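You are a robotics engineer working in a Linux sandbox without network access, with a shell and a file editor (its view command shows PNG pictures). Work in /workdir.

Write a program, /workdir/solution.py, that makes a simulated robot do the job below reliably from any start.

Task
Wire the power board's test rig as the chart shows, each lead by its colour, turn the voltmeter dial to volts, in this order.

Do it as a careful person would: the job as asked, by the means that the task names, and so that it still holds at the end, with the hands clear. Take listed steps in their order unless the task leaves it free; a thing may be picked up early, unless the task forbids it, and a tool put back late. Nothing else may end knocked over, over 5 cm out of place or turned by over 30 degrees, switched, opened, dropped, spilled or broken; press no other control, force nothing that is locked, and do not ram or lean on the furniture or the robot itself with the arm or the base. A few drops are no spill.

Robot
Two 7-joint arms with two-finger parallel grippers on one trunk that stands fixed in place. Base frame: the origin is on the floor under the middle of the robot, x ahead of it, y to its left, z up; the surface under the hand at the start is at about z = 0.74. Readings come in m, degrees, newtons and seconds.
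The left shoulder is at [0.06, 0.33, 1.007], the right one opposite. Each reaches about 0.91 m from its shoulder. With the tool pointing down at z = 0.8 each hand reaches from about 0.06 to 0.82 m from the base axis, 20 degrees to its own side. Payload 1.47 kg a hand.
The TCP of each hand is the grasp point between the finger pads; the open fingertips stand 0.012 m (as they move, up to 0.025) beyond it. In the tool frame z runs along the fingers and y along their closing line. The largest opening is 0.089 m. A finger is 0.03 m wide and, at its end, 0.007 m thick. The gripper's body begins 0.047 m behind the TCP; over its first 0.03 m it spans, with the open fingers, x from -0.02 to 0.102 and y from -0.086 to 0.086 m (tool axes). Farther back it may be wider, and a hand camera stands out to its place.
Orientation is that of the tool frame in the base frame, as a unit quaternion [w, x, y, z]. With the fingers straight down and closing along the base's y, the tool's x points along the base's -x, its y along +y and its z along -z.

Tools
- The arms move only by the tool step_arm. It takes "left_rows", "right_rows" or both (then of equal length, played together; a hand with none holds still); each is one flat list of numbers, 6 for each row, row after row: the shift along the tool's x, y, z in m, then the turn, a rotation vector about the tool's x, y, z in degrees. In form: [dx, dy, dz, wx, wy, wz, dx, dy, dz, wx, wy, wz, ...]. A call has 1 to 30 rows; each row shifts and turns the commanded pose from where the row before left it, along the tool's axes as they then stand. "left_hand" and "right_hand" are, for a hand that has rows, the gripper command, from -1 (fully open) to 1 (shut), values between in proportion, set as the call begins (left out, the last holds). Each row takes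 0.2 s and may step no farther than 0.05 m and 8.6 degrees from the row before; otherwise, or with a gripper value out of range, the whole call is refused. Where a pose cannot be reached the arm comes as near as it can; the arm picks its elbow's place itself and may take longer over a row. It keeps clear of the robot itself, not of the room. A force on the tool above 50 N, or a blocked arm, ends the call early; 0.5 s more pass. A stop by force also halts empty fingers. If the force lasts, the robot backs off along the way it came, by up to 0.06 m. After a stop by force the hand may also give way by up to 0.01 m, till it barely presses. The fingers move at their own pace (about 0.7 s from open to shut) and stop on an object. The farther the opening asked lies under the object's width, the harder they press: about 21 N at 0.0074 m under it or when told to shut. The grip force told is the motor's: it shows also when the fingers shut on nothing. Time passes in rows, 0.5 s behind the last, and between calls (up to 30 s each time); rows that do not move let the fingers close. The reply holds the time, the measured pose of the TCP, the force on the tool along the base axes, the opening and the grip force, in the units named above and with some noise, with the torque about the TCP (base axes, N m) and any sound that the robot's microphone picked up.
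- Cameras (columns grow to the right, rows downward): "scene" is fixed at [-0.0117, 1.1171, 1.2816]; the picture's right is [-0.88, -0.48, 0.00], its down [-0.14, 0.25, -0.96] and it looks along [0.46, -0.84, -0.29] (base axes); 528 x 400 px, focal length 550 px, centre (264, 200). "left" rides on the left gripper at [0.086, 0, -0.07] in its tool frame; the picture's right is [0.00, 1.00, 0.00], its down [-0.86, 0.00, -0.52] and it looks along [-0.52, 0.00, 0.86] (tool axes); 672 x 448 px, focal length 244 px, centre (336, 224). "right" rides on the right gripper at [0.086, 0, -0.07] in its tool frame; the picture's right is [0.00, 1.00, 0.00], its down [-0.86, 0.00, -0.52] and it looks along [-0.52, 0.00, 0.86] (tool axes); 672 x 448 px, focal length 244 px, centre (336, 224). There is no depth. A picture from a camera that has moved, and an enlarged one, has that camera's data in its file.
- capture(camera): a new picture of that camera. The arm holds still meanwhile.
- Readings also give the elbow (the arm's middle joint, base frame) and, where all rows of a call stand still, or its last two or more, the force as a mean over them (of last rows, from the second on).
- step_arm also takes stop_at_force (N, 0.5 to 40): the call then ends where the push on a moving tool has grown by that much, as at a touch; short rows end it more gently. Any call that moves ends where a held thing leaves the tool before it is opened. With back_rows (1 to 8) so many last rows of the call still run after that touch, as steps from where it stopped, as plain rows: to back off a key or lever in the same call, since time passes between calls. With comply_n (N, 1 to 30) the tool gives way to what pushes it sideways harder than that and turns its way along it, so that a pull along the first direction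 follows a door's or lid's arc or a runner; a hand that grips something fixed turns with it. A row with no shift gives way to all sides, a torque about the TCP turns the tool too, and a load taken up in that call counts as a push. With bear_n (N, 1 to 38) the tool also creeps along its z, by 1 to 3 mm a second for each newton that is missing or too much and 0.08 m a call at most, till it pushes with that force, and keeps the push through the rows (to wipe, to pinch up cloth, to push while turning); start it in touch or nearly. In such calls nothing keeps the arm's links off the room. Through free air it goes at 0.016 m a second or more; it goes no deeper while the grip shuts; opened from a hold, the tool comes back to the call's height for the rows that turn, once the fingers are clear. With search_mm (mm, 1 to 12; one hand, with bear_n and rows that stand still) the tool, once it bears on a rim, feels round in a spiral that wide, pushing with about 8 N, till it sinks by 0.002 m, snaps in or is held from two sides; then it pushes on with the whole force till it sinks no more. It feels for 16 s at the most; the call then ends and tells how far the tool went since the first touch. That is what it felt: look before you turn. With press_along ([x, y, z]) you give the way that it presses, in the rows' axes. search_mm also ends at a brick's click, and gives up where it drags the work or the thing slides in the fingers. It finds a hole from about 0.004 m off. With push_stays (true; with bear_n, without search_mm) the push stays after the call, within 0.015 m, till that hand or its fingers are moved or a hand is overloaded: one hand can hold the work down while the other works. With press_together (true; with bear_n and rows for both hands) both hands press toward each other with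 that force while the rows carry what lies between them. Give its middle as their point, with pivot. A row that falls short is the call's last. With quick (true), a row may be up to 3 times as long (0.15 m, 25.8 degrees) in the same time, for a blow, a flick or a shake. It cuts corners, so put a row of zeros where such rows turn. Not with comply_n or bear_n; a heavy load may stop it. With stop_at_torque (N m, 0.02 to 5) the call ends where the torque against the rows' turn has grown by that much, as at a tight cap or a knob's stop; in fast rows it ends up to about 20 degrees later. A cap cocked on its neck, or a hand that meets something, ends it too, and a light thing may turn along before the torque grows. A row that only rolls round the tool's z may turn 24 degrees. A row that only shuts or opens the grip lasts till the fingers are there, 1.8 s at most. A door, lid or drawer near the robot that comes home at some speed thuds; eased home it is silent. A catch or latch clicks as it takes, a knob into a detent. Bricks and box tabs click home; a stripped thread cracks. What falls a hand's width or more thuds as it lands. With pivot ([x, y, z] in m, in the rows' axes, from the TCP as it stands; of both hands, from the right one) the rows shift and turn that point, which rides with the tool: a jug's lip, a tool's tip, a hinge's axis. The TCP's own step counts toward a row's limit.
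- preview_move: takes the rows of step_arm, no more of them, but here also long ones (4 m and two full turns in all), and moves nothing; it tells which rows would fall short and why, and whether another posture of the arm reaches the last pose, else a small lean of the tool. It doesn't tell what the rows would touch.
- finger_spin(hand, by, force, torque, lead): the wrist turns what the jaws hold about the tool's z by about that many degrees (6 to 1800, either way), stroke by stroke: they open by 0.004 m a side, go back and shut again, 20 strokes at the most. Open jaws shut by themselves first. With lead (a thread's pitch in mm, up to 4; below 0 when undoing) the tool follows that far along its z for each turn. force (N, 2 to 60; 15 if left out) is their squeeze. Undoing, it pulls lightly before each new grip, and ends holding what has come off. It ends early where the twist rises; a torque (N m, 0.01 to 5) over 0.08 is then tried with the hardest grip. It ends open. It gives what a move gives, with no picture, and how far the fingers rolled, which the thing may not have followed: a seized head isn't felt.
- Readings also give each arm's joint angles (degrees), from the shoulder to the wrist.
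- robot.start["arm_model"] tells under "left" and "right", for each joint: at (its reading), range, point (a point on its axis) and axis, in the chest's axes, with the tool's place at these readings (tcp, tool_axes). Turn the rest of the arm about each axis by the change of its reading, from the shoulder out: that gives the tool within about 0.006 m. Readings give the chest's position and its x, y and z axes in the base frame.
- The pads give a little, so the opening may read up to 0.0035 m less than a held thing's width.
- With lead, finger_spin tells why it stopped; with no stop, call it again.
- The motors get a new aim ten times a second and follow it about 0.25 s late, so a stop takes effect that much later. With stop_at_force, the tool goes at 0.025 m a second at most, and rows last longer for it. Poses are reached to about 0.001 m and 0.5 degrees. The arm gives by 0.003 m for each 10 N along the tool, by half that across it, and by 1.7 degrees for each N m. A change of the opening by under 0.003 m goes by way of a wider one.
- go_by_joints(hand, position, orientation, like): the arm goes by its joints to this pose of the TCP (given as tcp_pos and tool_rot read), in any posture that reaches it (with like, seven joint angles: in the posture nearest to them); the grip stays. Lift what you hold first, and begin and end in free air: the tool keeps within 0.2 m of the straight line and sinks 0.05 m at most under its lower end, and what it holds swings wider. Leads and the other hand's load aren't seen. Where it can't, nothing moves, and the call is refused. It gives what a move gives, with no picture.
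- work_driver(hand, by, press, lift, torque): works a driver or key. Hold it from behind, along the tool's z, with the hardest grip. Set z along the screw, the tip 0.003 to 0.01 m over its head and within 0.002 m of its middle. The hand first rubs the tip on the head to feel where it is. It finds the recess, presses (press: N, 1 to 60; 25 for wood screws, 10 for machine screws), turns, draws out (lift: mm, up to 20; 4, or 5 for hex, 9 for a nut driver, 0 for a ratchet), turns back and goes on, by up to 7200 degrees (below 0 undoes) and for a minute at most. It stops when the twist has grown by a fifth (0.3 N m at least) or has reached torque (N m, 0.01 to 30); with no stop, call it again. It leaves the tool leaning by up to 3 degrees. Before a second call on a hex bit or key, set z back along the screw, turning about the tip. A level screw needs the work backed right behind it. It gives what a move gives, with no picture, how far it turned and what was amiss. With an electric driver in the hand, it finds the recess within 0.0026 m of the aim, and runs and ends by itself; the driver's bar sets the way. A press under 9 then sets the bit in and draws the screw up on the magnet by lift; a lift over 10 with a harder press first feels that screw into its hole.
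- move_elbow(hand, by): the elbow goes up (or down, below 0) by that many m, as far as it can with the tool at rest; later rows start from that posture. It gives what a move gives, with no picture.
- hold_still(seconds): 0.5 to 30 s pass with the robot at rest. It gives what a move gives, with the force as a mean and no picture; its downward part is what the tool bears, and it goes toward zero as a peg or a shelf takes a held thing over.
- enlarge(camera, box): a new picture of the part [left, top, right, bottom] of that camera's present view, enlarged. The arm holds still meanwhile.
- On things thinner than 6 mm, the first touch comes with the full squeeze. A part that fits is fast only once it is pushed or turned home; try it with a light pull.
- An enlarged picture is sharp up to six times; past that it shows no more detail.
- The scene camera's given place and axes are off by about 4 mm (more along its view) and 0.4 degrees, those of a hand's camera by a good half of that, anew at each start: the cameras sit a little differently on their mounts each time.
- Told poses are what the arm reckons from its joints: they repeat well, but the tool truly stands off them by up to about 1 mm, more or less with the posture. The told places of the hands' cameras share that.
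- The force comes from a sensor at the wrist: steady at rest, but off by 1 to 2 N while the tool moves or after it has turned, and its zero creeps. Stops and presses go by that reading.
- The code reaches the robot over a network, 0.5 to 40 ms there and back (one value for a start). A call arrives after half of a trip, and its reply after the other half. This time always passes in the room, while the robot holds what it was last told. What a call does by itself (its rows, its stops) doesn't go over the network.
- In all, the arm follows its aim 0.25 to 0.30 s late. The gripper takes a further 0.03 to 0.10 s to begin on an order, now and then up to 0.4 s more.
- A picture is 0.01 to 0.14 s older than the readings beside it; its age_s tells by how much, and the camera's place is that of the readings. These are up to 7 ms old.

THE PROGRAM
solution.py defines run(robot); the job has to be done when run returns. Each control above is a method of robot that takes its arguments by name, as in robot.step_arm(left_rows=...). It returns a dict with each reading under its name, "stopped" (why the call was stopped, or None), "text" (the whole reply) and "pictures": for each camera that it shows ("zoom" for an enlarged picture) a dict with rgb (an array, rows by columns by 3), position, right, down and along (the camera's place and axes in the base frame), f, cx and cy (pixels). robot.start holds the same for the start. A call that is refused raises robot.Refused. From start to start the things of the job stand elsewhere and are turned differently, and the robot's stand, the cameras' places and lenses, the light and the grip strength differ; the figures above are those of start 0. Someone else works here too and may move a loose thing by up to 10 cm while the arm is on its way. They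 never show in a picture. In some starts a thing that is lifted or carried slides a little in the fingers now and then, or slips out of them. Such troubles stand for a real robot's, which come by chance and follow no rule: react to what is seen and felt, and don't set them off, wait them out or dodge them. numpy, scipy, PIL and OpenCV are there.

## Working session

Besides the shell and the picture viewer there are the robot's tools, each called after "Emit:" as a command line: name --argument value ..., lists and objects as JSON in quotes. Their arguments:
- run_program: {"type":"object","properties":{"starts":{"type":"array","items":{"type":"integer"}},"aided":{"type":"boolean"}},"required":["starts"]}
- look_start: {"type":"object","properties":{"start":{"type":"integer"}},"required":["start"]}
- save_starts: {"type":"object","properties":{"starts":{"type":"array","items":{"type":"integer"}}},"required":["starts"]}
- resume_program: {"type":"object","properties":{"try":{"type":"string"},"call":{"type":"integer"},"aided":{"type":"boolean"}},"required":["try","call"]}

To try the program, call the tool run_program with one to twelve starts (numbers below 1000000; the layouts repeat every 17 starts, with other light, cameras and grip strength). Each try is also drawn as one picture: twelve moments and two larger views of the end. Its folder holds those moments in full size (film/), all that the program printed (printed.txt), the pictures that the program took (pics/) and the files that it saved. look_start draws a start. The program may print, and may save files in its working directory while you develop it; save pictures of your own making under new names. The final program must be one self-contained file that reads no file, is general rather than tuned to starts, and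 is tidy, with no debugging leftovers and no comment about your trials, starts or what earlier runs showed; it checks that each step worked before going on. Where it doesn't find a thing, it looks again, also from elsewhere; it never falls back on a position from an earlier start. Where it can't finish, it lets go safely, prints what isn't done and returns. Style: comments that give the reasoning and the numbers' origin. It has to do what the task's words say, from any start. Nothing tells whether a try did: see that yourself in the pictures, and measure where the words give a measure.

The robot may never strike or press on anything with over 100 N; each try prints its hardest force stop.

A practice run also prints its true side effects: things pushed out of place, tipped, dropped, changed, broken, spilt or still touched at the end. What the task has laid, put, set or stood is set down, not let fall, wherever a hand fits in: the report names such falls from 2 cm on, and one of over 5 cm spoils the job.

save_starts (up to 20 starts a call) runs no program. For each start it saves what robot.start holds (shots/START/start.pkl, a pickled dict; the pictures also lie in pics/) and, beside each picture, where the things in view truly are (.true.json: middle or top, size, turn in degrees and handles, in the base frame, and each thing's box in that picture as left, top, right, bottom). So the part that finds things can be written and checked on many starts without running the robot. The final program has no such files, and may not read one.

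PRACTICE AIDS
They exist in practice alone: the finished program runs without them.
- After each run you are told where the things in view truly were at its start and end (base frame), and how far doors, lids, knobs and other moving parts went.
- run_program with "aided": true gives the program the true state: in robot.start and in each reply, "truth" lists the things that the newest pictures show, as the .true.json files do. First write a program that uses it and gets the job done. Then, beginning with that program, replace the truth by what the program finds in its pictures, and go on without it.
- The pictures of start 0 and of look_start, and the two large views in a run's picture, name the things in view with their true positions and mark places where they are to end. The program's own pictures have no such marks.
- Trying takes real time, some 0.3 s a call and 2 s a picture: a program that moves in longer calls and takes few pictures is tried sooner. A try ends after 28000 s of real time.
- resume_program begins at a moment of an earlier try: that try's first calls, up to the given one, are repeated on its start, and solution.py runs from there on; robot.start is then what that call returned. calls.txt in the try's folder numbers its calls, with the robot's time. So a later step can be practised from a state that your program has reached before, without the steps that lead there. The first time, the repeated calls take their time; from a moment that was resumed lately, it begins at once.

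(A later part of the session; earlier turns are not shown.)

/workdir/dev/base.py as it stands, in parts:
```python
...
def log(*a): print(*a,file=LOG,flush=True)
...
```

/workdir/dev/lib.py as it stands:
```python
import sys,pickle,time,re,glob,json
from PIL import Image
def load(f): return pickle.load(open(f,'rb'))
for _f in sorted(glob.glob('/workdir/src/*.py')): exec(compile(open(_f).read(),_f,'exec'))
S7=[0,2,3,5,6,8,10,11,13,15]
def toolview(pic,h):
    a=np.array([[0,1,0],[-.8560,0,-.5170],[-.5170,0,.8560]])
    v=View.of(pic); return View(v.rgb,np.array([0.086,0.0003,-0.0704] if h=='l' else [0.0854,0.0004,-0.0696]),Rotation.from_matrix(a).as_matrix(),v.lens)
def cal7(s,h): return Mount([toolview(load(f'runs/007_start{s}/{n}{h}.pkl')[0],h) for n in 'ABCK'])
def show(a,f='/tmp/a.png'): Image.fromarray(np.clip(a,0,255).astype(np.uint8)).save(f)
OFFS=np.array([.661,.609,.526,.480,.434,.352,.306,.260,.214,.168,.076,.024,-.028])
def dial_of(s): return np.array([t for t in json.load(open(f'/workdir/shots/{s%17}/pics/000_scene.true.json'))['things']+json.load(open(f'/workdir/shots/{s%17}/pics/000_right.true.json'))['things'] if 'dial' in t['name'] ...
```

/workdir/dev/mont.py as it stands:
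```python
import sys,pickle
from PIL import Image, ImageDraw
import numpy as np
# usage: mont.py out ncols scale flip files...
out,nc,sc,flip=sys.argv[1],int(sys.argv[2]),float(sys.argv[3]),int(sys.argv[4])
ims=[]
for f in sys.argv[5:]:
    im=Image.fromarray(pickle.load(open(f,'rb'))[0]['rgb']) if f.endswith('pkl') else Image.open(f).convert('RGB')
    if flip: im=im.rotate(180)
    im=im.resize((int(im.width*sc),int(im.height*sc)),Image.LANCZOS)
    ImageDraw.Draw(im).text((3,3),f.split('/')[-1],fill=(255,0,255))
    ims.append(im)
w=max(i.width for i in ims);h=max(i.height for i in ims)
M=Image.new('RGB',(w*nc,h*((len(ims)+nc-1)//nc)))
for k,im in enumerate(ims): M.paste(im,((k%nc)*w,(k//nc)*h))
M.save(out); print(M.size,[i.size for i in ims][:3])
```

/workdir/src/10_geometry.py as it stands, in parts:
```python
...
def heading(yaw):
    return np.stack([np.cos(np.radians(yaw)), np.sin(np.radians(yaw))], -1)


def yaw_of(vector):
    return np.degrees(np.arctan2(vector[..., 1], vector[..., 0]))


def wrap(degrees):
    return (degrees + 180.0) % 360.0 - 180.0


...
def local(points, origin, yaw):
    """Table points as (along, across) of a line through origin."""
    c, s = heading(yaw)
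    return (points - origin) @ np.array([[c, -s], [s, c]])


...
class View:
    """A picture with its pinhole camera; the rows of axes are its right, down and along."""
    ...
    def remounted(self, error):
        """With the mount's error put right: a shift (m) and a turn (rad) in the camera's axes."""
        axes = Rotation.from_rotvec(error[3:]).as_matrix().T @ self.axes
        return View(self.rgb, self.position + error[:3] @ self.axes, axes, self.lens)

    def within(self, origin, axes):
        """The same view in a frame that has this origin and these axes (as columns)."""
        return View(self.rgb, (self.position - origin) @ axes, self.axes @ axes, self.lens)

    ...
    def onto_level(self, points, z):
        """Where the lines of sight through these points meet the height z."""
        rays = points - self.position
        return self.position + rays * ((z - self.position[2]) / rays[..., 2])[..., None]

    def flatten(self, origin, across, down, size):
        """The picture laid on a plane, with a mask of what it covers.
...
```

```bash
cd /workdir && cat > src/40_read.py <<'E'


# ---------------------------------------------------------------- colours and print

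COLOURS = ("red", "yellow", "green", "blue", "black")
HUES = (0.0, 49.0, 135.0, 220.0)     # of the first four, in degrees


def colour_of(ratio):
    """Index in COLOURS, or -1, for pixels given as their ratio to a grey or white ground."""
    hue, saturation, value = np.moveaxis(cv2.cvtColor(ratio.astype(np.float32), cv2.COLOR_RGB2HSV), -1, 0)
    off = np.abs(wrap(hue[..., None] - HUES))
    index = off.argmin(-1)
    # Yellow has to be stronger than the others, since the table's stains are a pale brown.
    coloured = (off.min(-1) < 30) & (saturation > np.array([0.35, 0.55, 0.33, 0.33])[index]) & (value > 0.25)
    return np.where(coloured, index, np.where((value < 0.48) & (saturation < 0.45), 4, -1))


def ink_of(flat, stroke):
    """How much darker than its surroundings each pixel is, from 0 to 1, for strokes up to that wide."""
    grey = flat.max(2)
    return 1 - (grey + 1) / (cv2.morphologyEx(grey, cv2.MORPH_CLOSE, np.ones((stroke, stroke), np.uint8)) + 1)


@dataclass
class Word:
    box: np.ndarray      # left, top, right, bottom
    ink: np.ndarray

    @property
    def middle(self):
        return (self.box[:2] + self.box[2:] - 1) / 2

    def likeness(self, other):
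        """Correlation of two words brought to one size, less their difference in shape."""
        a, b = (cv2.GaussianBlur(cv2.resize(w.ink, (96, 24), interpolation=cv2.INTER_AREA), (0, 0), 1.5)
                for w in (self, other))
        shape = self.ink.shape[0] * other.ink.shape[1] / (self.ink.shape[1] * other.ink.shape[0])
        return np.corrcoef(a.ravel(), b.ravel())[0, 1] - abs(np.log(shape))

    @classmethod
    def typeset(cls, text):
        sheet = np.zeros((80, 60 * len(text)), np.uint8)
        cv2.putText(sheet, text, (10, 60), cv2.FONT_HERSHEY_SIMPLEX, 2.0, 255, 7, cv2.LINE_AA)
        left, top, width, height = cv2.boundingRect(sheet)
        return cls(np.array([0, 0, width, height]), sheet[top:top + height, left:left + width] / np.float32(255))


def words_in(ink, lowest, highest):
    """Words from left to right: capitals of a height in this range, side by side on one line."""
    stats = cv2.connectedComponentsWithStats((ink > 0.33).astype(np.uint8))[2][1:]
    boxes = []
    for left, top, width, height, area in stats[np.argsort(stats[:, 0])]:
        if not lowest <= height <= highest or area < 0.2 * width * height:
            continue
        for box in boxes:
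            # Letters stand up to 0.2 of their height apart, words 0.38 or more.
            if abs(top - box[1]) < 0.3 * height and left - box[2] < 0.29 * height:
                box[1:] = min(box[1], top), max(box[2], left + width), max(box[3], top + height)
                break
        else:
            boxes.append([left, top, left + width, top + height])
    return [Word(np.array(b), ink[b[1]:b[3], b[0]:b[2]].astype(np.float32)) for b in boxes]


class Legend:
    """The words printed on the boxes: each socket's own label, and the title of its box."""

    def __init__(self, views, sockets):
        gaps = -np.diff(sockets[:, 1])
        self.box = np.r_[0, np.cumsum(gaps > 1.4 * np.median(gaps))]     # a wide gap begins the next box
        self.labels, self.titles = [[] for _ in sockets], [[] for _ in range(self.box[-1] + 1)]
        pixel, level = 0.0004, sockets[:, 2].mean()
        origin = np.array([0.0, sockets[0, 1] + 0.04, level + 0.07])
        size = int((origin[1] - sockets[-1, 1] + 0.04) / pixel), int(0.06 / pixel)    # ends over the discs
        for view in views:
            flat, seen = view.flatten(origin, -Y * pixel, -Z * pixel, size)
            for word in words_in(ink_of(flat, 15) * seen, 0.009 / pixel, 0.0155 / pixel):
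                y, z = origin[1:] - word.middle * pixel
                nearest = np.abs(sockets[:, 1] - y).argmin()
                if z - level > 0.026:
                    self.titles[self.box[nearest]].append(word)
                elif abs(sockets[nearest, 1] - y) < 0.003:     # a label cut by the picture's edge is off centre
                    self.labels[nearest].append(word)

    def title_likeness(self, word):
        return np.array([max(map(word.likeness, words), default=-1) for words in self.titles])

    def socket_named(self, title, label):
        """The socket that two words of the chart name, or None unless it fits well and best by far."""
        fits = np.array([self.title_likeness(title)[self.box],
                         [max(map(label.likeness, words), default=-1) for words in self.labels]])
        second, best = np.argsort(fits.sum(0))[-2:]
        return best if fits[:, best].min() > 0.55 and (fits[:, best] - fits[:, second]).sum() > 0.15 else None


CHART_X = 0.19      # the chart stands behind the boxes; its distance only sets the scale of the print


def read_chart(view, legend):
    """The rows of the chart as {(colour, 0 or 1 for the bar's end): socket}."""
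    level = legend.level
    flat, seen = view.flatten(np.array([CHART_X, 0.45, level + 0.55]), -Y * 0.001, -Z * 0.001, (900, 550))
    paper = cv2.morphologyEx(flat, cv2.MORPH_CLOSE, np.ones((31, 1), np.uint8))
    ratio = (flat + 1) / (paper + 1)
    # No letter or frame holds a solid bar of 60 x 4 mm.
    bars = cv2.morphologyEx(((ratio.min(2) < 0.55) & seen).astype(np.uint8), cv2.MORPH_OPEN, np.ones((5, 61), np.uint8))
    ink, ends = ink_of(flat, 11) * seen, {}
    for left, top, width, height, _ in cv2.connectedComponentsWithStats(bars)[2][1:]:
        row = top + height // 2
        colour = colour_of(np.median(ratio[row, left:left + width], 0)[None, None])[0, 0]
        words = words_in(ink[max(row - 15, 0):row + 16], 11, 27)
        before = [w for w in words if left - 200 < w.box[0] and w.box[2] < left - 3]
        after = [w for w in words if left + width + 3 < w.box[0] and w.box[2] < left + width + 200]
        for end, pair in enumerate((before[-2:], after[:2])):
            whole = len(pair) == 2 and seen[row, max(pair[0].box[0] - 10, 0):pair[1].box[2] + 10].all()
            socket = legend.socket_named(*pair) if whole and colour >= 0 else None
            if socket is not None:
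                ends[COLOURS[colour], end] = int(socket)
    return ends
E
sed -i 's/pixel, level = 0.0004, sockets\[:, 2\].mean()/pixel, level = 0.0004, sockets[:, 2].mean()\n        self.level = level/' src/40_read.py
cat > dev/t12.py <<'E'
exec(open('dev/lib.py').read())
CAL=load('dev/cal7.pkl')
orig=Legend.socket_named; ST=[]
def sn(self,title,label):
    fits = np.array([self.title_likeness(title)[self.box],[max(map(label.likeness, words), default=-1) for words in self.labels]])
    second, best = np.argsort(fits.sum(0))[-2:]; ST.append((fits[0,best],fits[1,best],(fits[:,best]-fits[:,second]).sum()))
    return orig(self,title,label)
Legend.socket_named=sn
want={('red',0):2,('red',1):0,('yellow',0):1,('yellow',1):5,('blue',0):3,('blue',1):6,('green',0):8,('green',1):10,('black',0):9,('black',1):11}
for s in S7:
    D=dial_of(s); o=np.array([D[0]-.04,D[1]+.3165,0]); S=np.array([[0,f-.3165,0.782] for f in OFFS])
    V=lambda n:View.of(load(f'runs/007_start{s}/{n}.pkl')[0]).remounted(CAL[s][n[1]]).within(o,np.eye(3))
    t=time.time(); L=Legend([V(n) for n in ['Blz','Brz','Clz','Crz']],S); ST.clear()
    a,b=read_chart(V('Klz'),L),read_chart(V('Krz'),L)
    print(s,[len(x) for x in L.labels],[len(x) for x in L.titles],len(a),len(b),{**a,**b}==want,np.round(np.min(ST,0),2),np.round(L.title_likeness(Word.typeset('METER')),2),round(time.time()-t,1))
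E
python dev/t12.py
```

```text
0 [1, 2, 2, 2, 2, 2, 2, 1, 1, 2, 2, 2, 1] [2, 3, 4, 3] 5 4 False [-2.25 -0.54  0.34] [ 0.13 -0.39 -0.25  0.54] 0.4
2 [1, 2, 2, 2, 2, 2, 2, 1, 1, 2, 2, 2, 1] [2, 3, 6, 3] 5 4 False [-1.26 -0.43  0.29] [ 0.17 -0.38 -0.21  0.49] 0.3
3 [1, 2, 2, 2, 2, 2, 2, 2, 1, 2, 2, 2, 1] [2, 3, 6, 2] 5 5 True [0.89 0.9  0.4 ] [ 0.17 -0.35 -0.22  0.48] 0.4
5 [1, 2, 2, 2, 2, 2, 2, 2, 1, 2, 2, 2, 1] [2, 3, 5, 3] 5 4 False [-1.86 -0.24  0.22] [ 0.14 -0.38 -0.29  0.48] 0.5
6 [1, 2, 2, 2, 2, 2, 2, 1, 1, 2, 2, 2, 1] [2, 3, 6, 2] 5 3 False [-1.31 -1.84  0.12] [ 0.16 -0.4   0.03  0.56] 0.4
8 [1, 2, 2, 2, 2, 2, 2, 1, 1, 2, 2, 2, 1] [2, 3, 5, 2] 5 5 True [0.93 0.87 0.23] [ 0.14 -0.41 -0.2   0.62] 0.4
10 [1, 2, 2, 2, 2, 2, 2, 1, 1, 2, 2, 2, 1] [2, 3, 7, 2] 5 4 False [-1.91 -0.57  0.25] [ 0.15 -0.39  0.28  0.55] 0.3
11 [1, 2, 2, 2, 2, 2, 2, 1, 1, 2, 2, 2, 1] [2, 3, 4, 3] 5 5 True [0.81 0.84 0.4 ] [ 0.15 -0.35 -0.22  0.63] 0.3
13 [1, 2, 2, 2, 2, 2, 2, 1, 1, 2, 2, 2, 1] [2, 3, 6, 3] 5 4 False [-0.8  -0.59  0.28] [ 0.14 -0.37  0.05  0.53] 0.4
15 [1, 2, 2, 2, 2, 2, 2, 1, 1, 2, 2, 2, 1] [2, 3, 7, 3] 5 5 True [0.93 0.9  0.26] [ 0.15 -0.35 -0.33  0.53] 0.4
```

```bash
cd /workdir && python - <<'E'
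p='src/40_read.py'; s=open(p).read()
s=s.replace('''    return [Word(np.array(b), ink[b[1]:b[3], b[0]:b[2]].astype(np.float32)) for b in boxes]''','''    return [Word(np.array(b), ink[b[1]:b[3], b[0]:b[2]].astype(np.float32))
            for b in boxes if b[2] - b[0] > 0.5 * (b[3] - b[1])]     # a lone upright stroke is part of a frame''')
open(p,'w').write(s)
E
python dev/t12.py
```

```text
0 [1, 2, 2, 2, 2, 2, 2, 1, 1, 2, 2, 2, 1] [2, 3, 4, 3] 5 5 True [0.88 0.87 0.34] [ 0.13 -0.39 -0.25  0.54] 0.3
2 [1, 2, 2, 2, 2, 2, 2, 1, 1, 2, 2, 2, 1] [2, 3, 4, 3] 5 5 True [0.88 0.9  0.29] [ 0.17 -0.38 -0.21  0.49] 0.3
3 [1, 2, 2, 2, 2, 2, 2, 2, 1, 2, 2, 2, 1] [2, 3, 4, 2] 5 5 True [0.89 0.9  0.4 ] [ 0.17 -0.35 -0.22  0.48] 0.3
5 [1, 2, 2, 2, 2, 2, 2, 2, 1, 2, 2, 2, 1] [2, 3, 4, 3] 5 5 True [0.88 0.81 0.25] [ 0.14 -0.38 -0.29  0.48] 0.4
6 [1, 2, 2, 2, 2, 2, 2, 1, 1, 2, 2, 2, 1] [2, 3, 4, 2] 5 5 True [0.89 0.88 0.35] [ 0.16 -0.4   0.03  0.56] 0.4
8 [1, 2, 2, 2, 2, 2, 2, 1, 1, 2, 2, 2, 1] [2, 3, 4, 2] 5 5 True [0.93 0.87 0.23] [ 0.14 -0.41 -0.2   0.62] 0.4
10 [1, 2, 2, 2, 2, 2, 2, 1, 1, 2, 2, 2, 1] [2, 3, 5, 2] 5 5 True [0.9  0.89 0.27] [ 0.15 -0.39  0.28  0.55] 0.4
11 [1, 2, 2, 2, 2, 2, 2, 1, 1, 2, 2, 2, 1] [2, 3, 4, 3] 5 5 True [0.81 0.84 0.4 ] [ 0.15 -0.35 -0.22  0.63] 0.4
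13 [1, 2, 2, 2, 2, 2, 2, 1, 1, 2, 2, 2, 1] [2, 3, 4, 3] 5 5 True [0.9  0.86 0.4 ] [ 0.14 -0.37  0.05  0.53] 0.4
15 [1, 2, 2, 2, 2, 2, 2, 1, 1, 2, 2, 2, 1] [2, 3, 4, 3] 5 5 True [0.93 0.9  0.26] [ 0.15 -0.35 -0.33  0.53] 0.4
```

```bash
cd /workdir && cat > src/45_dial.py <<'E'


# ---------------------------------------------------------------- the dial

DIAL_RADIUS = 0.018
DIAL_HEIGHT = 0.017      # of the grip bar's top over the meter's
POINTER_OFFSET = 0.0095  # from the dial's axis to the middle of the white stripe on the bar


def from_above(view, middle, half, pixel):
    """A level square of the view with the rig's x upward, and the function that gives a pixel's place."""
    origin, size = middle + [half, half, 0], int(2 * half / pixel)
    flat, seen = view.flatten(origin, -Y * pixel, -X * pixel, (size, size))
    return flat, seen, lambda pixels: origin - pixel * np.asarray(pixels) @ np.array([Y, X])


def find_pointer(view, middle):
    """Middle and yaw of the white stripe on a black knob, as seen on the level of middle; or None."""
    pixel = 0.0004
    flat, seen, place = from_above(view, middle, 0.09, pixel)
    half = int(1.3 * DIAL_RADIUS / pixel)
    disc = (np.hypot(*np.mgrid[-half:half + 1, -half:half + 1]) > 0.92 * DIAL_RADIUS / pixel).astype(np.float32)
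    plain = cv2.morphologyEx(flat.max(2), cv2.MORPH_OPEN, np.ones((15, 15), np.uint8))    # takes the stripe off
    _, score, _, (left, top) = cv2.minMaxLoc(cv2.matchTemplate(plain, disc, cv2.TM_CCOEFF_NORMED))
    white = (flat.min(2) * seen)[top:top + 2 * half + 1, left:left + 2 * half + 1]
    white = cv2.morphologyEx(white, cv2.MORPH_TOPHAT, np.ones((15, 15), np.uint8))
    _, labels = cv2.connectedComponents((white > 0.55 * white.max()).astype(np.uint8))
    if score < 0.6 or labels.max() == 0:
        return None
    stripe = place(np.argwhere(labels == np.bincount(labels.ravel())[1:].argmax() + 1)[:, ::-1] + [left, top])
    spreads, directions = np.linalg.eigh(np.cov(stripe[:, :2].T))
    outward = (stripe.mean(0) - place([left + half, top + half]))[:2] @ directions[:, 1]
    if not 0.012 < np.sqrt(12 * spreads[1]) < 0.020:     # the stripe is 16 mm long
        return None
    return stripe.mean(0), yaw_of(directions[:, 1] * np.sign(outward))


def measure_dial(views, guess):
    """The top of the dial's axis, the pointer's yaw and that of the VOLTS mark; or None."""
    pointers = [find_pointer(view, guess) for view in views]
    if None in pointers:
        return None
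    levels = guess[2] + np.arange(-0.03, 0.03, 0.0002)
    a, b = (view.onto_level(point[None], levels) for view, (point, _) in zip(views, pointers))
    meet = np.linalg.norm(a - b, axis=1).argmin()
    pointer = yaw_of(sum(heading(yaw) for _, yaw in pointers))
    centre = (a[meet] + b[meet]) / 2 - POINTER_OFFSET * np.r_[heading(pointer), 0]
    for view in views if np.linalg.norm(a[meet] - b[meet]) < 0.003 else ():
        flat, seen, place = from_above(view, centre - DIAL_HEIGHT * Z, 0.09, 0.0004)
        ink, volts = ink_of(flat, 11) * seen, Word.typeset("VOLTS")
        word = max(words_in(ink, 0.008 / 0.0004, 0.013 / 0.0004), key=volts.likeness, default=None)
        if word is None or volts.likeness(word) < 0.35:
            continue
        # The word's own tick lies 0.022 to 0.028 m from the axis, beside the word's nearer end.
        ends = (place([[word.box[0], word.middle[1]], [word.box[2], word.middle[1]]]) - centre)[:, :2]
        yaws = yaw_of(min(ends, key=np.linalg.norm)) + np.arange(-15, 15.1, 0.5)
        ticks = (0.09 - np.linspace(0.024, 0.028, 9)[:, None, None] * heading(yaws)) / 0.0004
        dark = ndimage.map_coordinates(ink, np.moveaxis(ticks, -1, 0), order=1).min(0)
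        if dark.max() > 0.3:
            return centre, pointer, np.average(yaws, weights=dark ** 4)
    return None
E
cat > dev/t13.py <<'E'
exec(open('dev/lib.py').read())
CAL=load('dev/cal7.pkl')
for s in [0,2,5]:
  for n in ['d0','d1']:
    D=dial_of(s); o=np.array([D[0]-.04,D[1]+.3165,0])
    v=View.of(load(f'runs/007_start{s}/{n}.pkl')[0]).remounted(CAL[s]['r']).within(o,np.eye(3))
    p,yaw=find_pointer(v,np.array([0.04,-.29,.857]))
    print(s,n,np.round(p-POINTER_OFFSET*np.r_[heading(yaw),0]+o-D,4),round(yaw,1),end=' ')
    flat,seen,place=from_above(v,np.array([0.04,-.3165,.84]),0.09,0.0004)
    print([round(Word.typeset('VOLTS').likeness(w),2) for w in words_in(ink_of(flat,11)*seen,20,33)],end=' ')
    print(measure_dial([v,v],np.array([0.04,-.29,.857+.03])))
E
python dev/t13.py; python dev/mont.py /tmp/a.png 2 1 1 runs/006_start1/s08.pkl runs/006_start1/s13.pkl runs/006_start5/s07.pkl runs/006_start16/s09.pkl runs/006_start1/i03.pkl runs/006_start16/i02.pkl
```

```text
0 d0 [0.0009 0.     0.009 ] 150.0 [np.float64(-1.24), np.float64(0.65), np.float64(0.06), np.float64(-0.5)] (array([ 0.04084666, -0.31650532,  0.857     ]), np.float64(149.75632395305055), np.float64(90.84586022074956))
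0 d1 [0.0017 0.0002 0.009 ] 90.4 [np.float64(-1.24), np.float64(0.63), np.float64(0.05), np.float64(-0.49), np.float64(-0.9)] (array([ 0.04139889, -0.31628317,  0.857     ]), np.float64(90.0), np.float64(92.18030987029273))
2 d0 [ 0.0014 -0.0003  0.009 ] 150.0 [np.float64(-1.11), np.float64(0.63), np.float64(0.05), np.float64(-0.51), np.float64(-1.99)] (array([ 0.04133063, -0.3168245 ,  0.857     ]), np.float64(149.9572467733474), np.float64(90.97998858319707))
2 d1 [0.002 0.    0.009] 90.0 [np.float64(-1.18), np.float64(0.65), np.float64(0.09), np.float64(-0.51), np.float64(-0.95)] (array([ 0.04221211, -0.31643534,  0.857     ]), np.float64(90.1345198295688), np.float64(92.82767278890431))
5 d0 [ 0.0007 -0.0009  0.009 ] 150.1 [np.float64(0.6), np.float64(0.05), np.float64(-0.45)] (array([ 0.04063778, -0.31739395,  0.857     ]), np.float64(149.96396398398088), np.float64(90.93561953238826))
5 d1 [ 0.0012 -0.0006  0.009 ] 90.0 [np.float64(0.58), np.float64(0.06), np.float64(-0.46), np.float64(-0.94)] (array([ 0.04152385, -0.31670489,  0.857     ]), np.float64(91.33431728467214), np.float64(92.77457101081443))
(1344, 1344) [(672, 448), (672, 448), (672, 448)]
```

View /tmp/a.png

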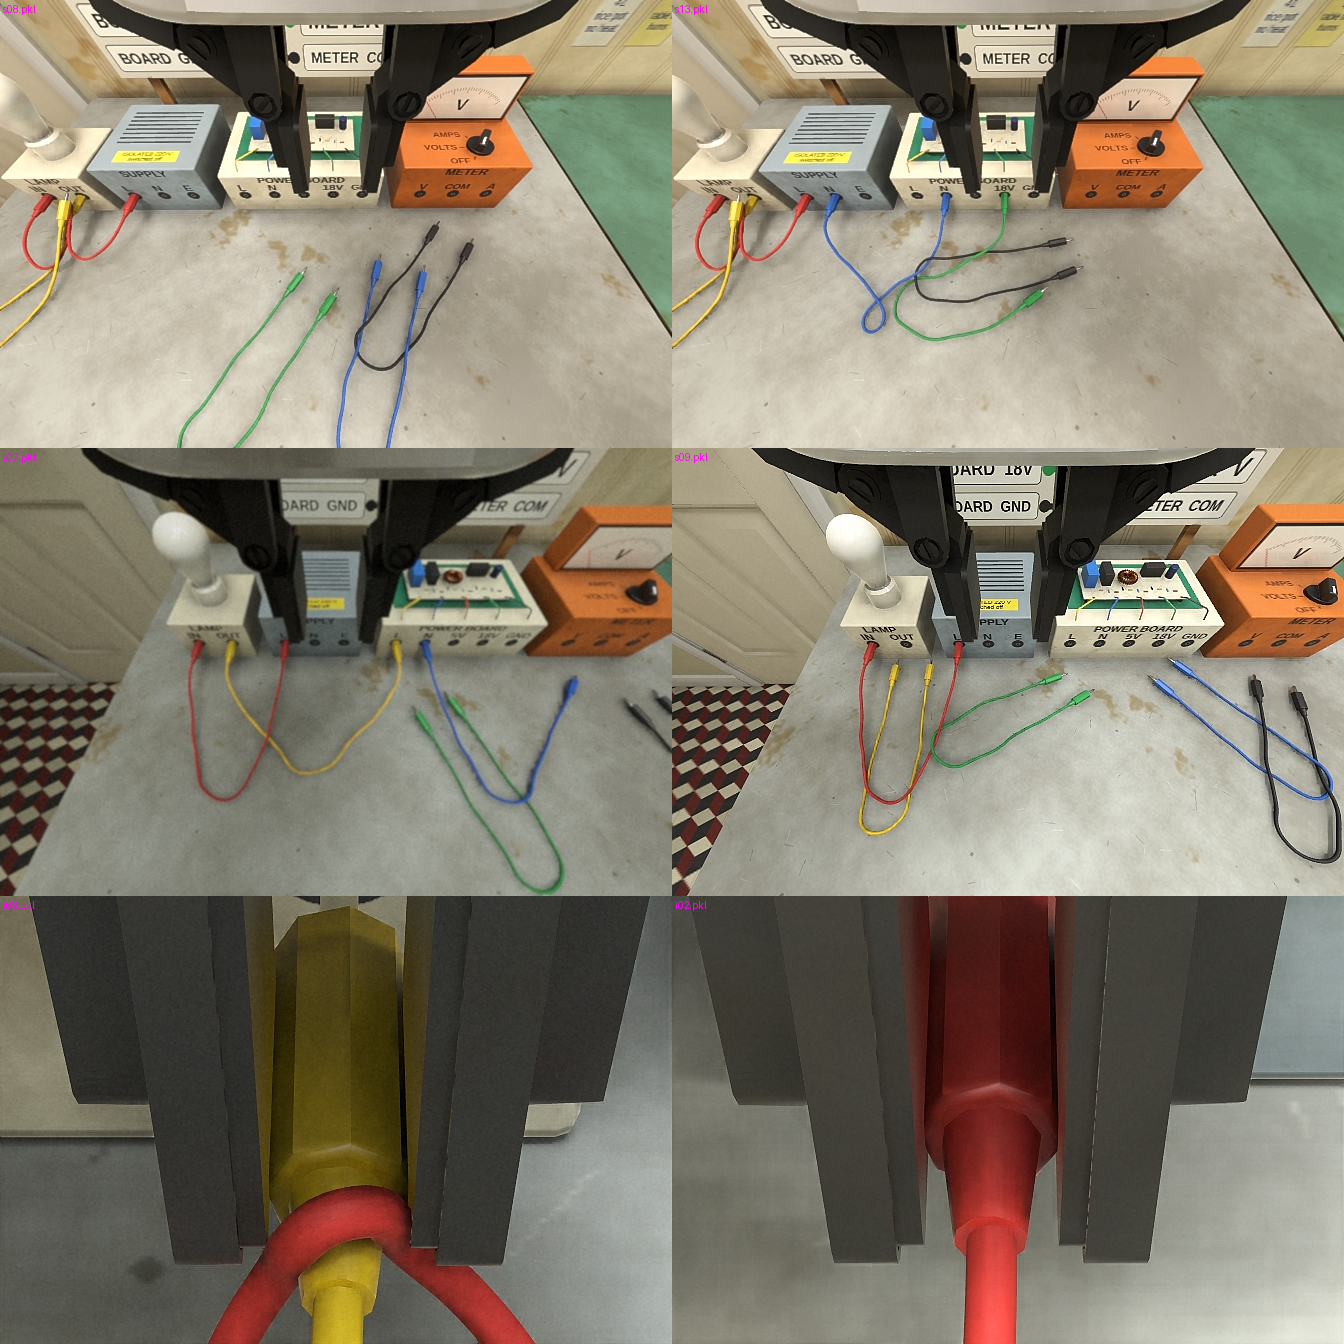

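```bash
cd /workdir && cat > src/50_leads.py <<'E'


# ---------------------------------------------------------------- the leads on the table
# A lead is a chain of nodes from pin tip to pin tip: 15 mm of pin, 30 of body (12 mm thick) and
# 10 of sleeve at each end, and 0.42 m of 4 mm cable between.

LINK, NODES = 0.01, 54
BODY, CABLE = 3, 6      # the nodes at the body's middle and where the bare cable begins
RADII = np.r_[0.002, 0.004, 0.006, 0.006, 0.006, 0.004, [0.002] * (NODES - 12), 0.004, 0.006, 0.006, 0.006, 0.004, 0.002]
BARE, UNSEEN = -1, -2   # labels of the map beside the indices of COLOURS
MAP_CORNER, MAP_PIXEL, MAP_SIZE = np.array([0.0, 0.65]), 0.001, (1300, 480)


def map_pixels(points):
    """(row, column) of table points."""
    return (MAP_CORNER - points) / MAP_PIXEL


def map_places(pixels):
    return MAP_CORNER - pixels * MAP_PIXEL


def sample(image, points, order=1):
    return ndimage.map_coordinates(image, np.moveaxis(map_pixels(points), -1, 0), order=order, mode="nearest")


def resampled(line, count):
    run = np.r_[0, np.cumsum(np.linalg.norm(np.diff(line, axis=0), axis=1))]
    return np.column_stack([np.interp(np.linspace(0, run[-1], count), run, axis) for axis in line.T])


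class TableMap:
    """The table from above: which lead shows at each pixel, and from where that was seen."""

    def __init__(self, views, height):
        self.height, self.level = height, height + 0.004      # between a cable's middle and a plug's
        self.labels = np.full(MAP_SIZE[::-1], UNSEEN, np.int8)
        self.eyes = np.zeros(MAP_SIZE[::-1] + (3,), np.float32) + Z * 9
        self.places = map_places(np.moveaxis(np.indices(self.labels.shape), 0, -1))
        self.near, self.right, self.left = self.find_edges(views)
        self.on_table = self.inside(self.places, 0.002)
        for view in views:
            self.add(view)

    def flatten(self, view):
        return view.flatten(np.r_[MAP_CORNER, self.level], -Y * MAP_PIXEL, -X * MAP_PIXEL, MAP_SIZE)

    def inside(self, points, margin):
        x, y = points[..., 0], points[..., 1]
        return (x > self.near + margin) & (x < -0.003) & (y > self.right + margin) & (y < self.left - margin)

    def find_edges(self, views):
        """The table ends where its colour, taken from before the sockets, gives out."""
        middle = np.abs(self.places - [-0.14, 0.0]) < [0.11, 0.3]
        alike, seen = np.zeros((2,) + self.labels.shape, bool)
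        for flat, covered in map(self.flatten, views):
            ratio = (flat + 1) / np.median(flat[covered & middle.all(-1)], 0)
            light = ratio.mean(2)
            alike |= covered & (np.ptp(ratio, axis=2) < 0.3 * light) & (light > 0.6) & (light < 1.6)
            seen |= covered

        def last(axis, start, step):
            within = seen & middle[..., axis]
            share = (alike & within).sum(axis) / (within.sum(axis) + 1e-9)
            off = np.convolve(share[start::step] < 0.6, np.ones(15), "valid") == 15    # wider than any plug
            return start + step * (off.argmax() if off.any() else len(off))

        rows, columns = np.round(map_pixels(np.array([-0.2, 0.0]))).astype(int)
        return (MAP_CORNER[0] - last(1, rows, 1) * MAP_PIXEL,
                MAP_CORNER[1] - last(0, columns + 300, 1) * MAP_PIXEL, MAP_CORNER[1] - last(0, columns - 300, -1) * MAP_PIXEL)

    def add(self, view):
        """Take over this view wherever it saw the table from nearer by than the map has it."""
        flat, seen = self.flatten(view)
        seen &= self.on_table
        if not seen.any():
            return
        grey = np.median(flat[seen], 0)
        light = np.where(seen, (flat / grey).mean(2), 1.0)
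        # The table's own shading: a median over 60 mm passes over cables and plugs.
        shade = cv2.medianBlur(np.clip(light[::2, ::2] * 128, 1, 255).astype(np.uint8), 31) / np.float32(128)
        labels = colour_of(flat / (grey * cv2.resize(shade, MAP_SIZE)[..., None]))
        for index in range(len(COLOURS)):
            # Specks, scratches and the shadow along a cable are thinner than a cable.
            mine = (labels == index).astype(np.uint8)
            kernel = cv2.getStructuringElement(cv2.MORPH_CROSS, (3, 3))
            labels[mine > cv2.morphologyEx(mine, cv2.MORPH_OPEN, kernel)] = BARE
        distance = np.linalg.norm(np.dstack([self.places, 0 * light + self.level]) - view.position, axis=2)
        before = np.linalg.norm(np.dstack([self.places, 0 * light + self.level]) - self.eyes, axis=2)
        better = cv2.erode(seen.astype(np.uint8), np.ones((3, 3), np.uint8)).astype(bool) & (distance < before + 0.01)
        self.labels[better], self.eyes[better] = labels[better], view.position

    def evidence(self, colour):
        """1 on this lead, 0 on the bare table, a half where it may be hidden."""
        own = np.where(self.labels == COLOURS.index(colour), 1.0, np.where(self.labels == BARE, 0.0, 0.5))
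        return cv2.GaussianBlur(own.astype(np.float32), (0, 0), 0.9)

    def at_height(self, points, heights):
        """Where things that show at these places of the map are, if they are so high over the table."""
        eyes = self.eyes[tuple(np.clip(map_pixels(points), 4, np.array(self.labels.shape) - 1).astype(int).T)]
        share = (self.height + heights - self.level) / (eyes[:, 2] - self.level)
        return points + share[:, None] * (eyes[:, :2] - points) * (eyes[:, 2:] < 9)


def plug_pattern():
    """Points round a plug's body (along, across) with weights: above 0 for its colour, below for none."""
    parts = [(np.arange(-14, 15, 2), (-5, -2.5, 0, 2.5, 5), 1.0), (np.arange(-12, 13, 3), (-8.5, 8.5), -0.45),
             ((19, 21), (-5, -3.5, 3.5, 5), -0.2), ((34, 37, 40), (-1.5, 0, 1.5), -0.15),
             ((-20, -23, -26), (-6, 6), -0.15), (np.arange(-35, -16, 3), (-1, 0, 1), 0.4)]
    points = [list(itertools.product(along, across)) for along, across, _ in parts]
    weights = np.concatenate([np.full(len(p), part[2] / len(p)) for p, part in zip(points, parts)])
    return np.vstack(points) / 1000, weights, len(points[0])


def find_plugs(table, colour, count):
    """Up to count loose plugs of this colour, as (middle of the body, yaw of the pin)."""
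    own = (table.labels == COLOURS.index(colour)).astype(np.float32)
    evidence, (pattern, weights, in_body) = table.evidence(colour), plug_pattern()

    def spots(poses):
        along = heading(poses[:, 2])[:, None]
        return poses[:, None, :2] + pattern[:, :1] * along + pattern[:, 1:] * along[..., ::-1] * [-1, 1]

    def best_of(poses):
        return poses[(sample(evidence, spots(poses)) @ weights).argmax()]

    plugs = []
    while len(plugs) < count:
        thick = map_places(np.argwhere(cv2.GaussianBlur(own, (0, 0), 4.0)[::2, ::2] > 0.5) * 2)[:1500]
        if not len(thick):
            break
        pose = best_of(np.array([(*point, yaw) for point in thick for yaw in range(-180, 180, 10)]))
        for shift, angle in ((0.001, 3.0), (0.0003, 1.0)):
            pose = best_of(pose + np.array(list(itertools.product(range(-3, 4), repeat=3))) * [shift, shift, angle])
        body = spots(pose[None])[0, :in_body]
        if sample(evidence, body).mean() < 0.72 or sample(own, body).mean() < 0.5:
            break
        plugs.append((table.at_height(pose[None, :2], np.array([0.006]))[0], wrap(pose[2])))
        # What this plug explains is no evidence for the next, and no evidence against one that touches it.
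        taken = (np.abs(local(table.places, pose[:2], pose[2])) < [0.019, 0.0065]).all(-1)
        own[taken], evidence[taken] = 0.0, 0.2
    return plugs


def trace_cable(evidence, start, yaw, finish):
    """The likeliest way of a cable from start, in 5 mm steps, by a beam search; finish may be None."""
    bends = np.array([-26, -16, -8, -3, 0, 3, 8, 16, 26])
    gain = np.minimum(cv2.GaussianBlur(evidence, (0, 0), 1.2), 0.85) - 0.55
    paths, yaws, scores = np.array([[start]]), np.array([yaw]), np.zeros(1)
    best, best_score = paths[0], -np.inf
    for step in range(92):
        parent = np.repeat(np.arange(len(paths)), len(bends))
        yaws = (yaws[:, None] + bends).ravel()
        tips = paths[parent, -1] + 0.005 * heading(yaws)
        scores = (scores[:, None] - (bends / 60) ** 2).ravel() + sample(gain, tips)
        if step > 8:    # running along its own track explains nothing new
            scores -= 0.35 * (np.abs(paths[parent, :-6] - tips[:, None]).max(2).min(1) < 0.003)
        order = np.argsort(-scores)
        cells = np.round(np.column_stack([tips / 0.003, wrap(yaws) / 20]))[order]
        keep = order[np.sort(np.unique(cells, axis=0, return_index=True)[1])[:250]]
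        paths = np.concatenate([paths[parent[keep]], tips[keep, None]], 1)
        yaws, scores = yaws[keep], scores[keep]
        final = scores - (0 if finish is None else 300 * np.linalg.norm(paths[:, -1] - finish, axis=1))
        if (step >= 55 or finish is None) and final.max() > best_score:
            best, best_score = paths[final.argmax()], final.max()
    return best


def hanging(nodes):
    """Height over the table of the nodes that follow a plug in its socket: the cable is down after 0.11 m."""
    return 0.002 + 0.04 * (1 + np.cos(np.pi * np.clip((nodes - CABLE + 0.5) * LINK / 0.11, 0, 1))) / 2


@dataclass
class Lead:
    colour: str
    chain: np.ndarray
    homes: tuple     # for each end the socket that it is in, or None
    found: tuple     # for each end whether its plug was made out

    def flipped(self):
        return Lead(self.colour, self.chain[::-1], self.homes[::-1], self.found[::-1])

    def heights(self):
        nodes = np.arange(NODES)
        return np.max([RADII] + [hanging(n) for n, home in zip((nodes, nodes[::-1]), self.homes) if home is not None], 0)


def find_lead(table, colour, homes, sockets):
    """The lead of this colour, of which the sockets in homes already hold plugs; or None."""
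    evidence = table.evidence(colour)
    own = table.places[table.labels == COLOURS.index(colour)]
    ends = [(sockets[home, :2] - [0.015, 0], 0.0) for home in homes] + find_plugs(table, colour, 2 - len(homes))
    if not ends or not len(own):
        return None
    homes = (*homes, None, None)[:2]
    shown = []      # where each end's cable shows in the map: a raised one seems nearer to the boxes
    for (middle, yaw), home in zip(ends, homes):
        sleeve = middle - 0.028 * heading(yaw)
        if home is not None:
            sleeve = own[np.linalg.norm(table.at_height(own, np.full(len(own), SOCKET_HEIGHT)) - sleeve, axis=1).argmin()]
        shown.append(sleeve)
    cable = trace_cable(evidence, shown[0], ends[0][1] + 180, shown[1] if len(ends) == 2 else None)
    if len(cable) < 8:
        return None
    found = (True, len(ends) == 2)
    if len(ends) < 2:
        ends.append((cable[-3], yaw_of(cable[-1] - cable[-6])))
        cable = cable[:-6]
    plugs = [middle + LINK * (BODY - np.arange(CABLE))[:, None] * heading(yaw) for middle, yaw in ends]
    lead = Lead(colour, np.vstack([plugs[0], resampled(cable, NODES - 2 * CABLE), plugs[1][::-1]]), homes, found)
    lead.chain[CABLE:-CABLE] = table.at_height(lead.chain[CABLE:-CABLE], lead.heights()[CABLE:-CABLE])
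    return lead
E
cat >> dev/lib.py <<'E'
PAL=np.array([[230,40,40],[240,210,0],[30,170,60],[50,100,230],[0,0,0],[90,90,90],[225,225,225]],np.uint8)
def draw(table,leads,extra=(),scale=1):
    im=PAL[table.labels].copy(); im=(im*0.5+112).astype(np.uint8)
    im=cv2.resize(im,None,fx=scale,fy=scale,interpolation=cv2.INTER_NEAREST)
    def px(p): return np.round(((map_pixels(p)[...,::-1]+.5)*scale-.5)*8).astype(np.int32)
    for l in list(leads)+list(extra):
        if l is None: continue
        c=tuple(int(x) for x in PAL[COLOURS.index(l.colour)]*0.8)
        cv2.polylines(im,[px(l.chain)],False,c,1,cv2.LINE_AA,3)
        for k in (0,-1): cv2.circle(im,tuple(int(x) for x in px(l.chain[k])),20,(255,0,255) if l.found[k] else (0,255,255),-1,cv2.LINE_AA,3)
    return im
SOCK=np.array([[0,f-.3165,0.782] for f in OFFS])
E
cat > dev/t14.py <<'E'
exec(open('dev/lib.py').read())
CAL=load('dev/cal7.pkl'); ims=[]
for s in S7:
    D=dial_of(s); o=np.array([D[0]-.04,D[1]+.3165,0])
    V=lambda n:View.of(load(f'runs/007_start{s}/{n}.pkl')[0]).remounted(CAL[s][n[1]]).within(o,np.eye(3))
    t=time.time(); T=TableMap([V('Slz'),V('Srz')],0.74); t1=time.time()
    leads=[find_lead(T,c,(),SOCK) for c in COLOURS]
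    tr=load(f'runs/007_start{s}/Al.pkl')[1]['truth']+load(f'runs/007_start{s}/Ar.pkl')[1]['truth']; err=[]
    for l in leads:
        for ch in (l.chain,l.chain[::-1]):
            yaw=yaw_of(ch[0]-ch[4]); c=ch[BODY]+0.004*heading(yaw)
            q=min([q for q in tr if q['name']==l.colour+' test plug'],key=lambda q:np.linalg.norm(np.array(q['centre'][:2])-o[:2]-c))
            err.append([*local(np.array(q['centre'][:2])-o[:2],c,yaw)*1000,wrap(q['yaw']-90-yaw)])
    print(s,np.round([T.near,T.right,T.left],3),round(t1-t,1),round(time.time()-t1,1),'mean',np.round(np.mean(err,0),1),'max',np.round(np.abs(err).max(0),1),[round(np.linalg.norm(np.diff(l.chain,axis=0),axis=1).sum(),2) for l in leads])
    ims.append(cv2.resize(draw(T,leads)[:340,150:1150],None,fx=.75,fy=.75,interpolation=cv2.INTER_AREA))
show(np.vstack([np.hstack(ims[i:i+2]) for i in range(0,10,2)]))
E
python dev/t14.py | sed 's/np.float64//g'
```

```text
0 [-0.278 -0.466  0.465] 0.7 3.6 mean [-2.4  0.3 -0.3] max [3.4 1.1 1. ] [(0.53), (0.63), (0.65), (0.64), (0.66)]Traceback (most recent call last):
  File "/workdir/dev/t14.py", line 10, in <module>
    for ch in (l.chain,l.chain[::-1]):
               ^^^^^^^
AttributeError: 'NoneType' object has no attribute 'chain'
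```

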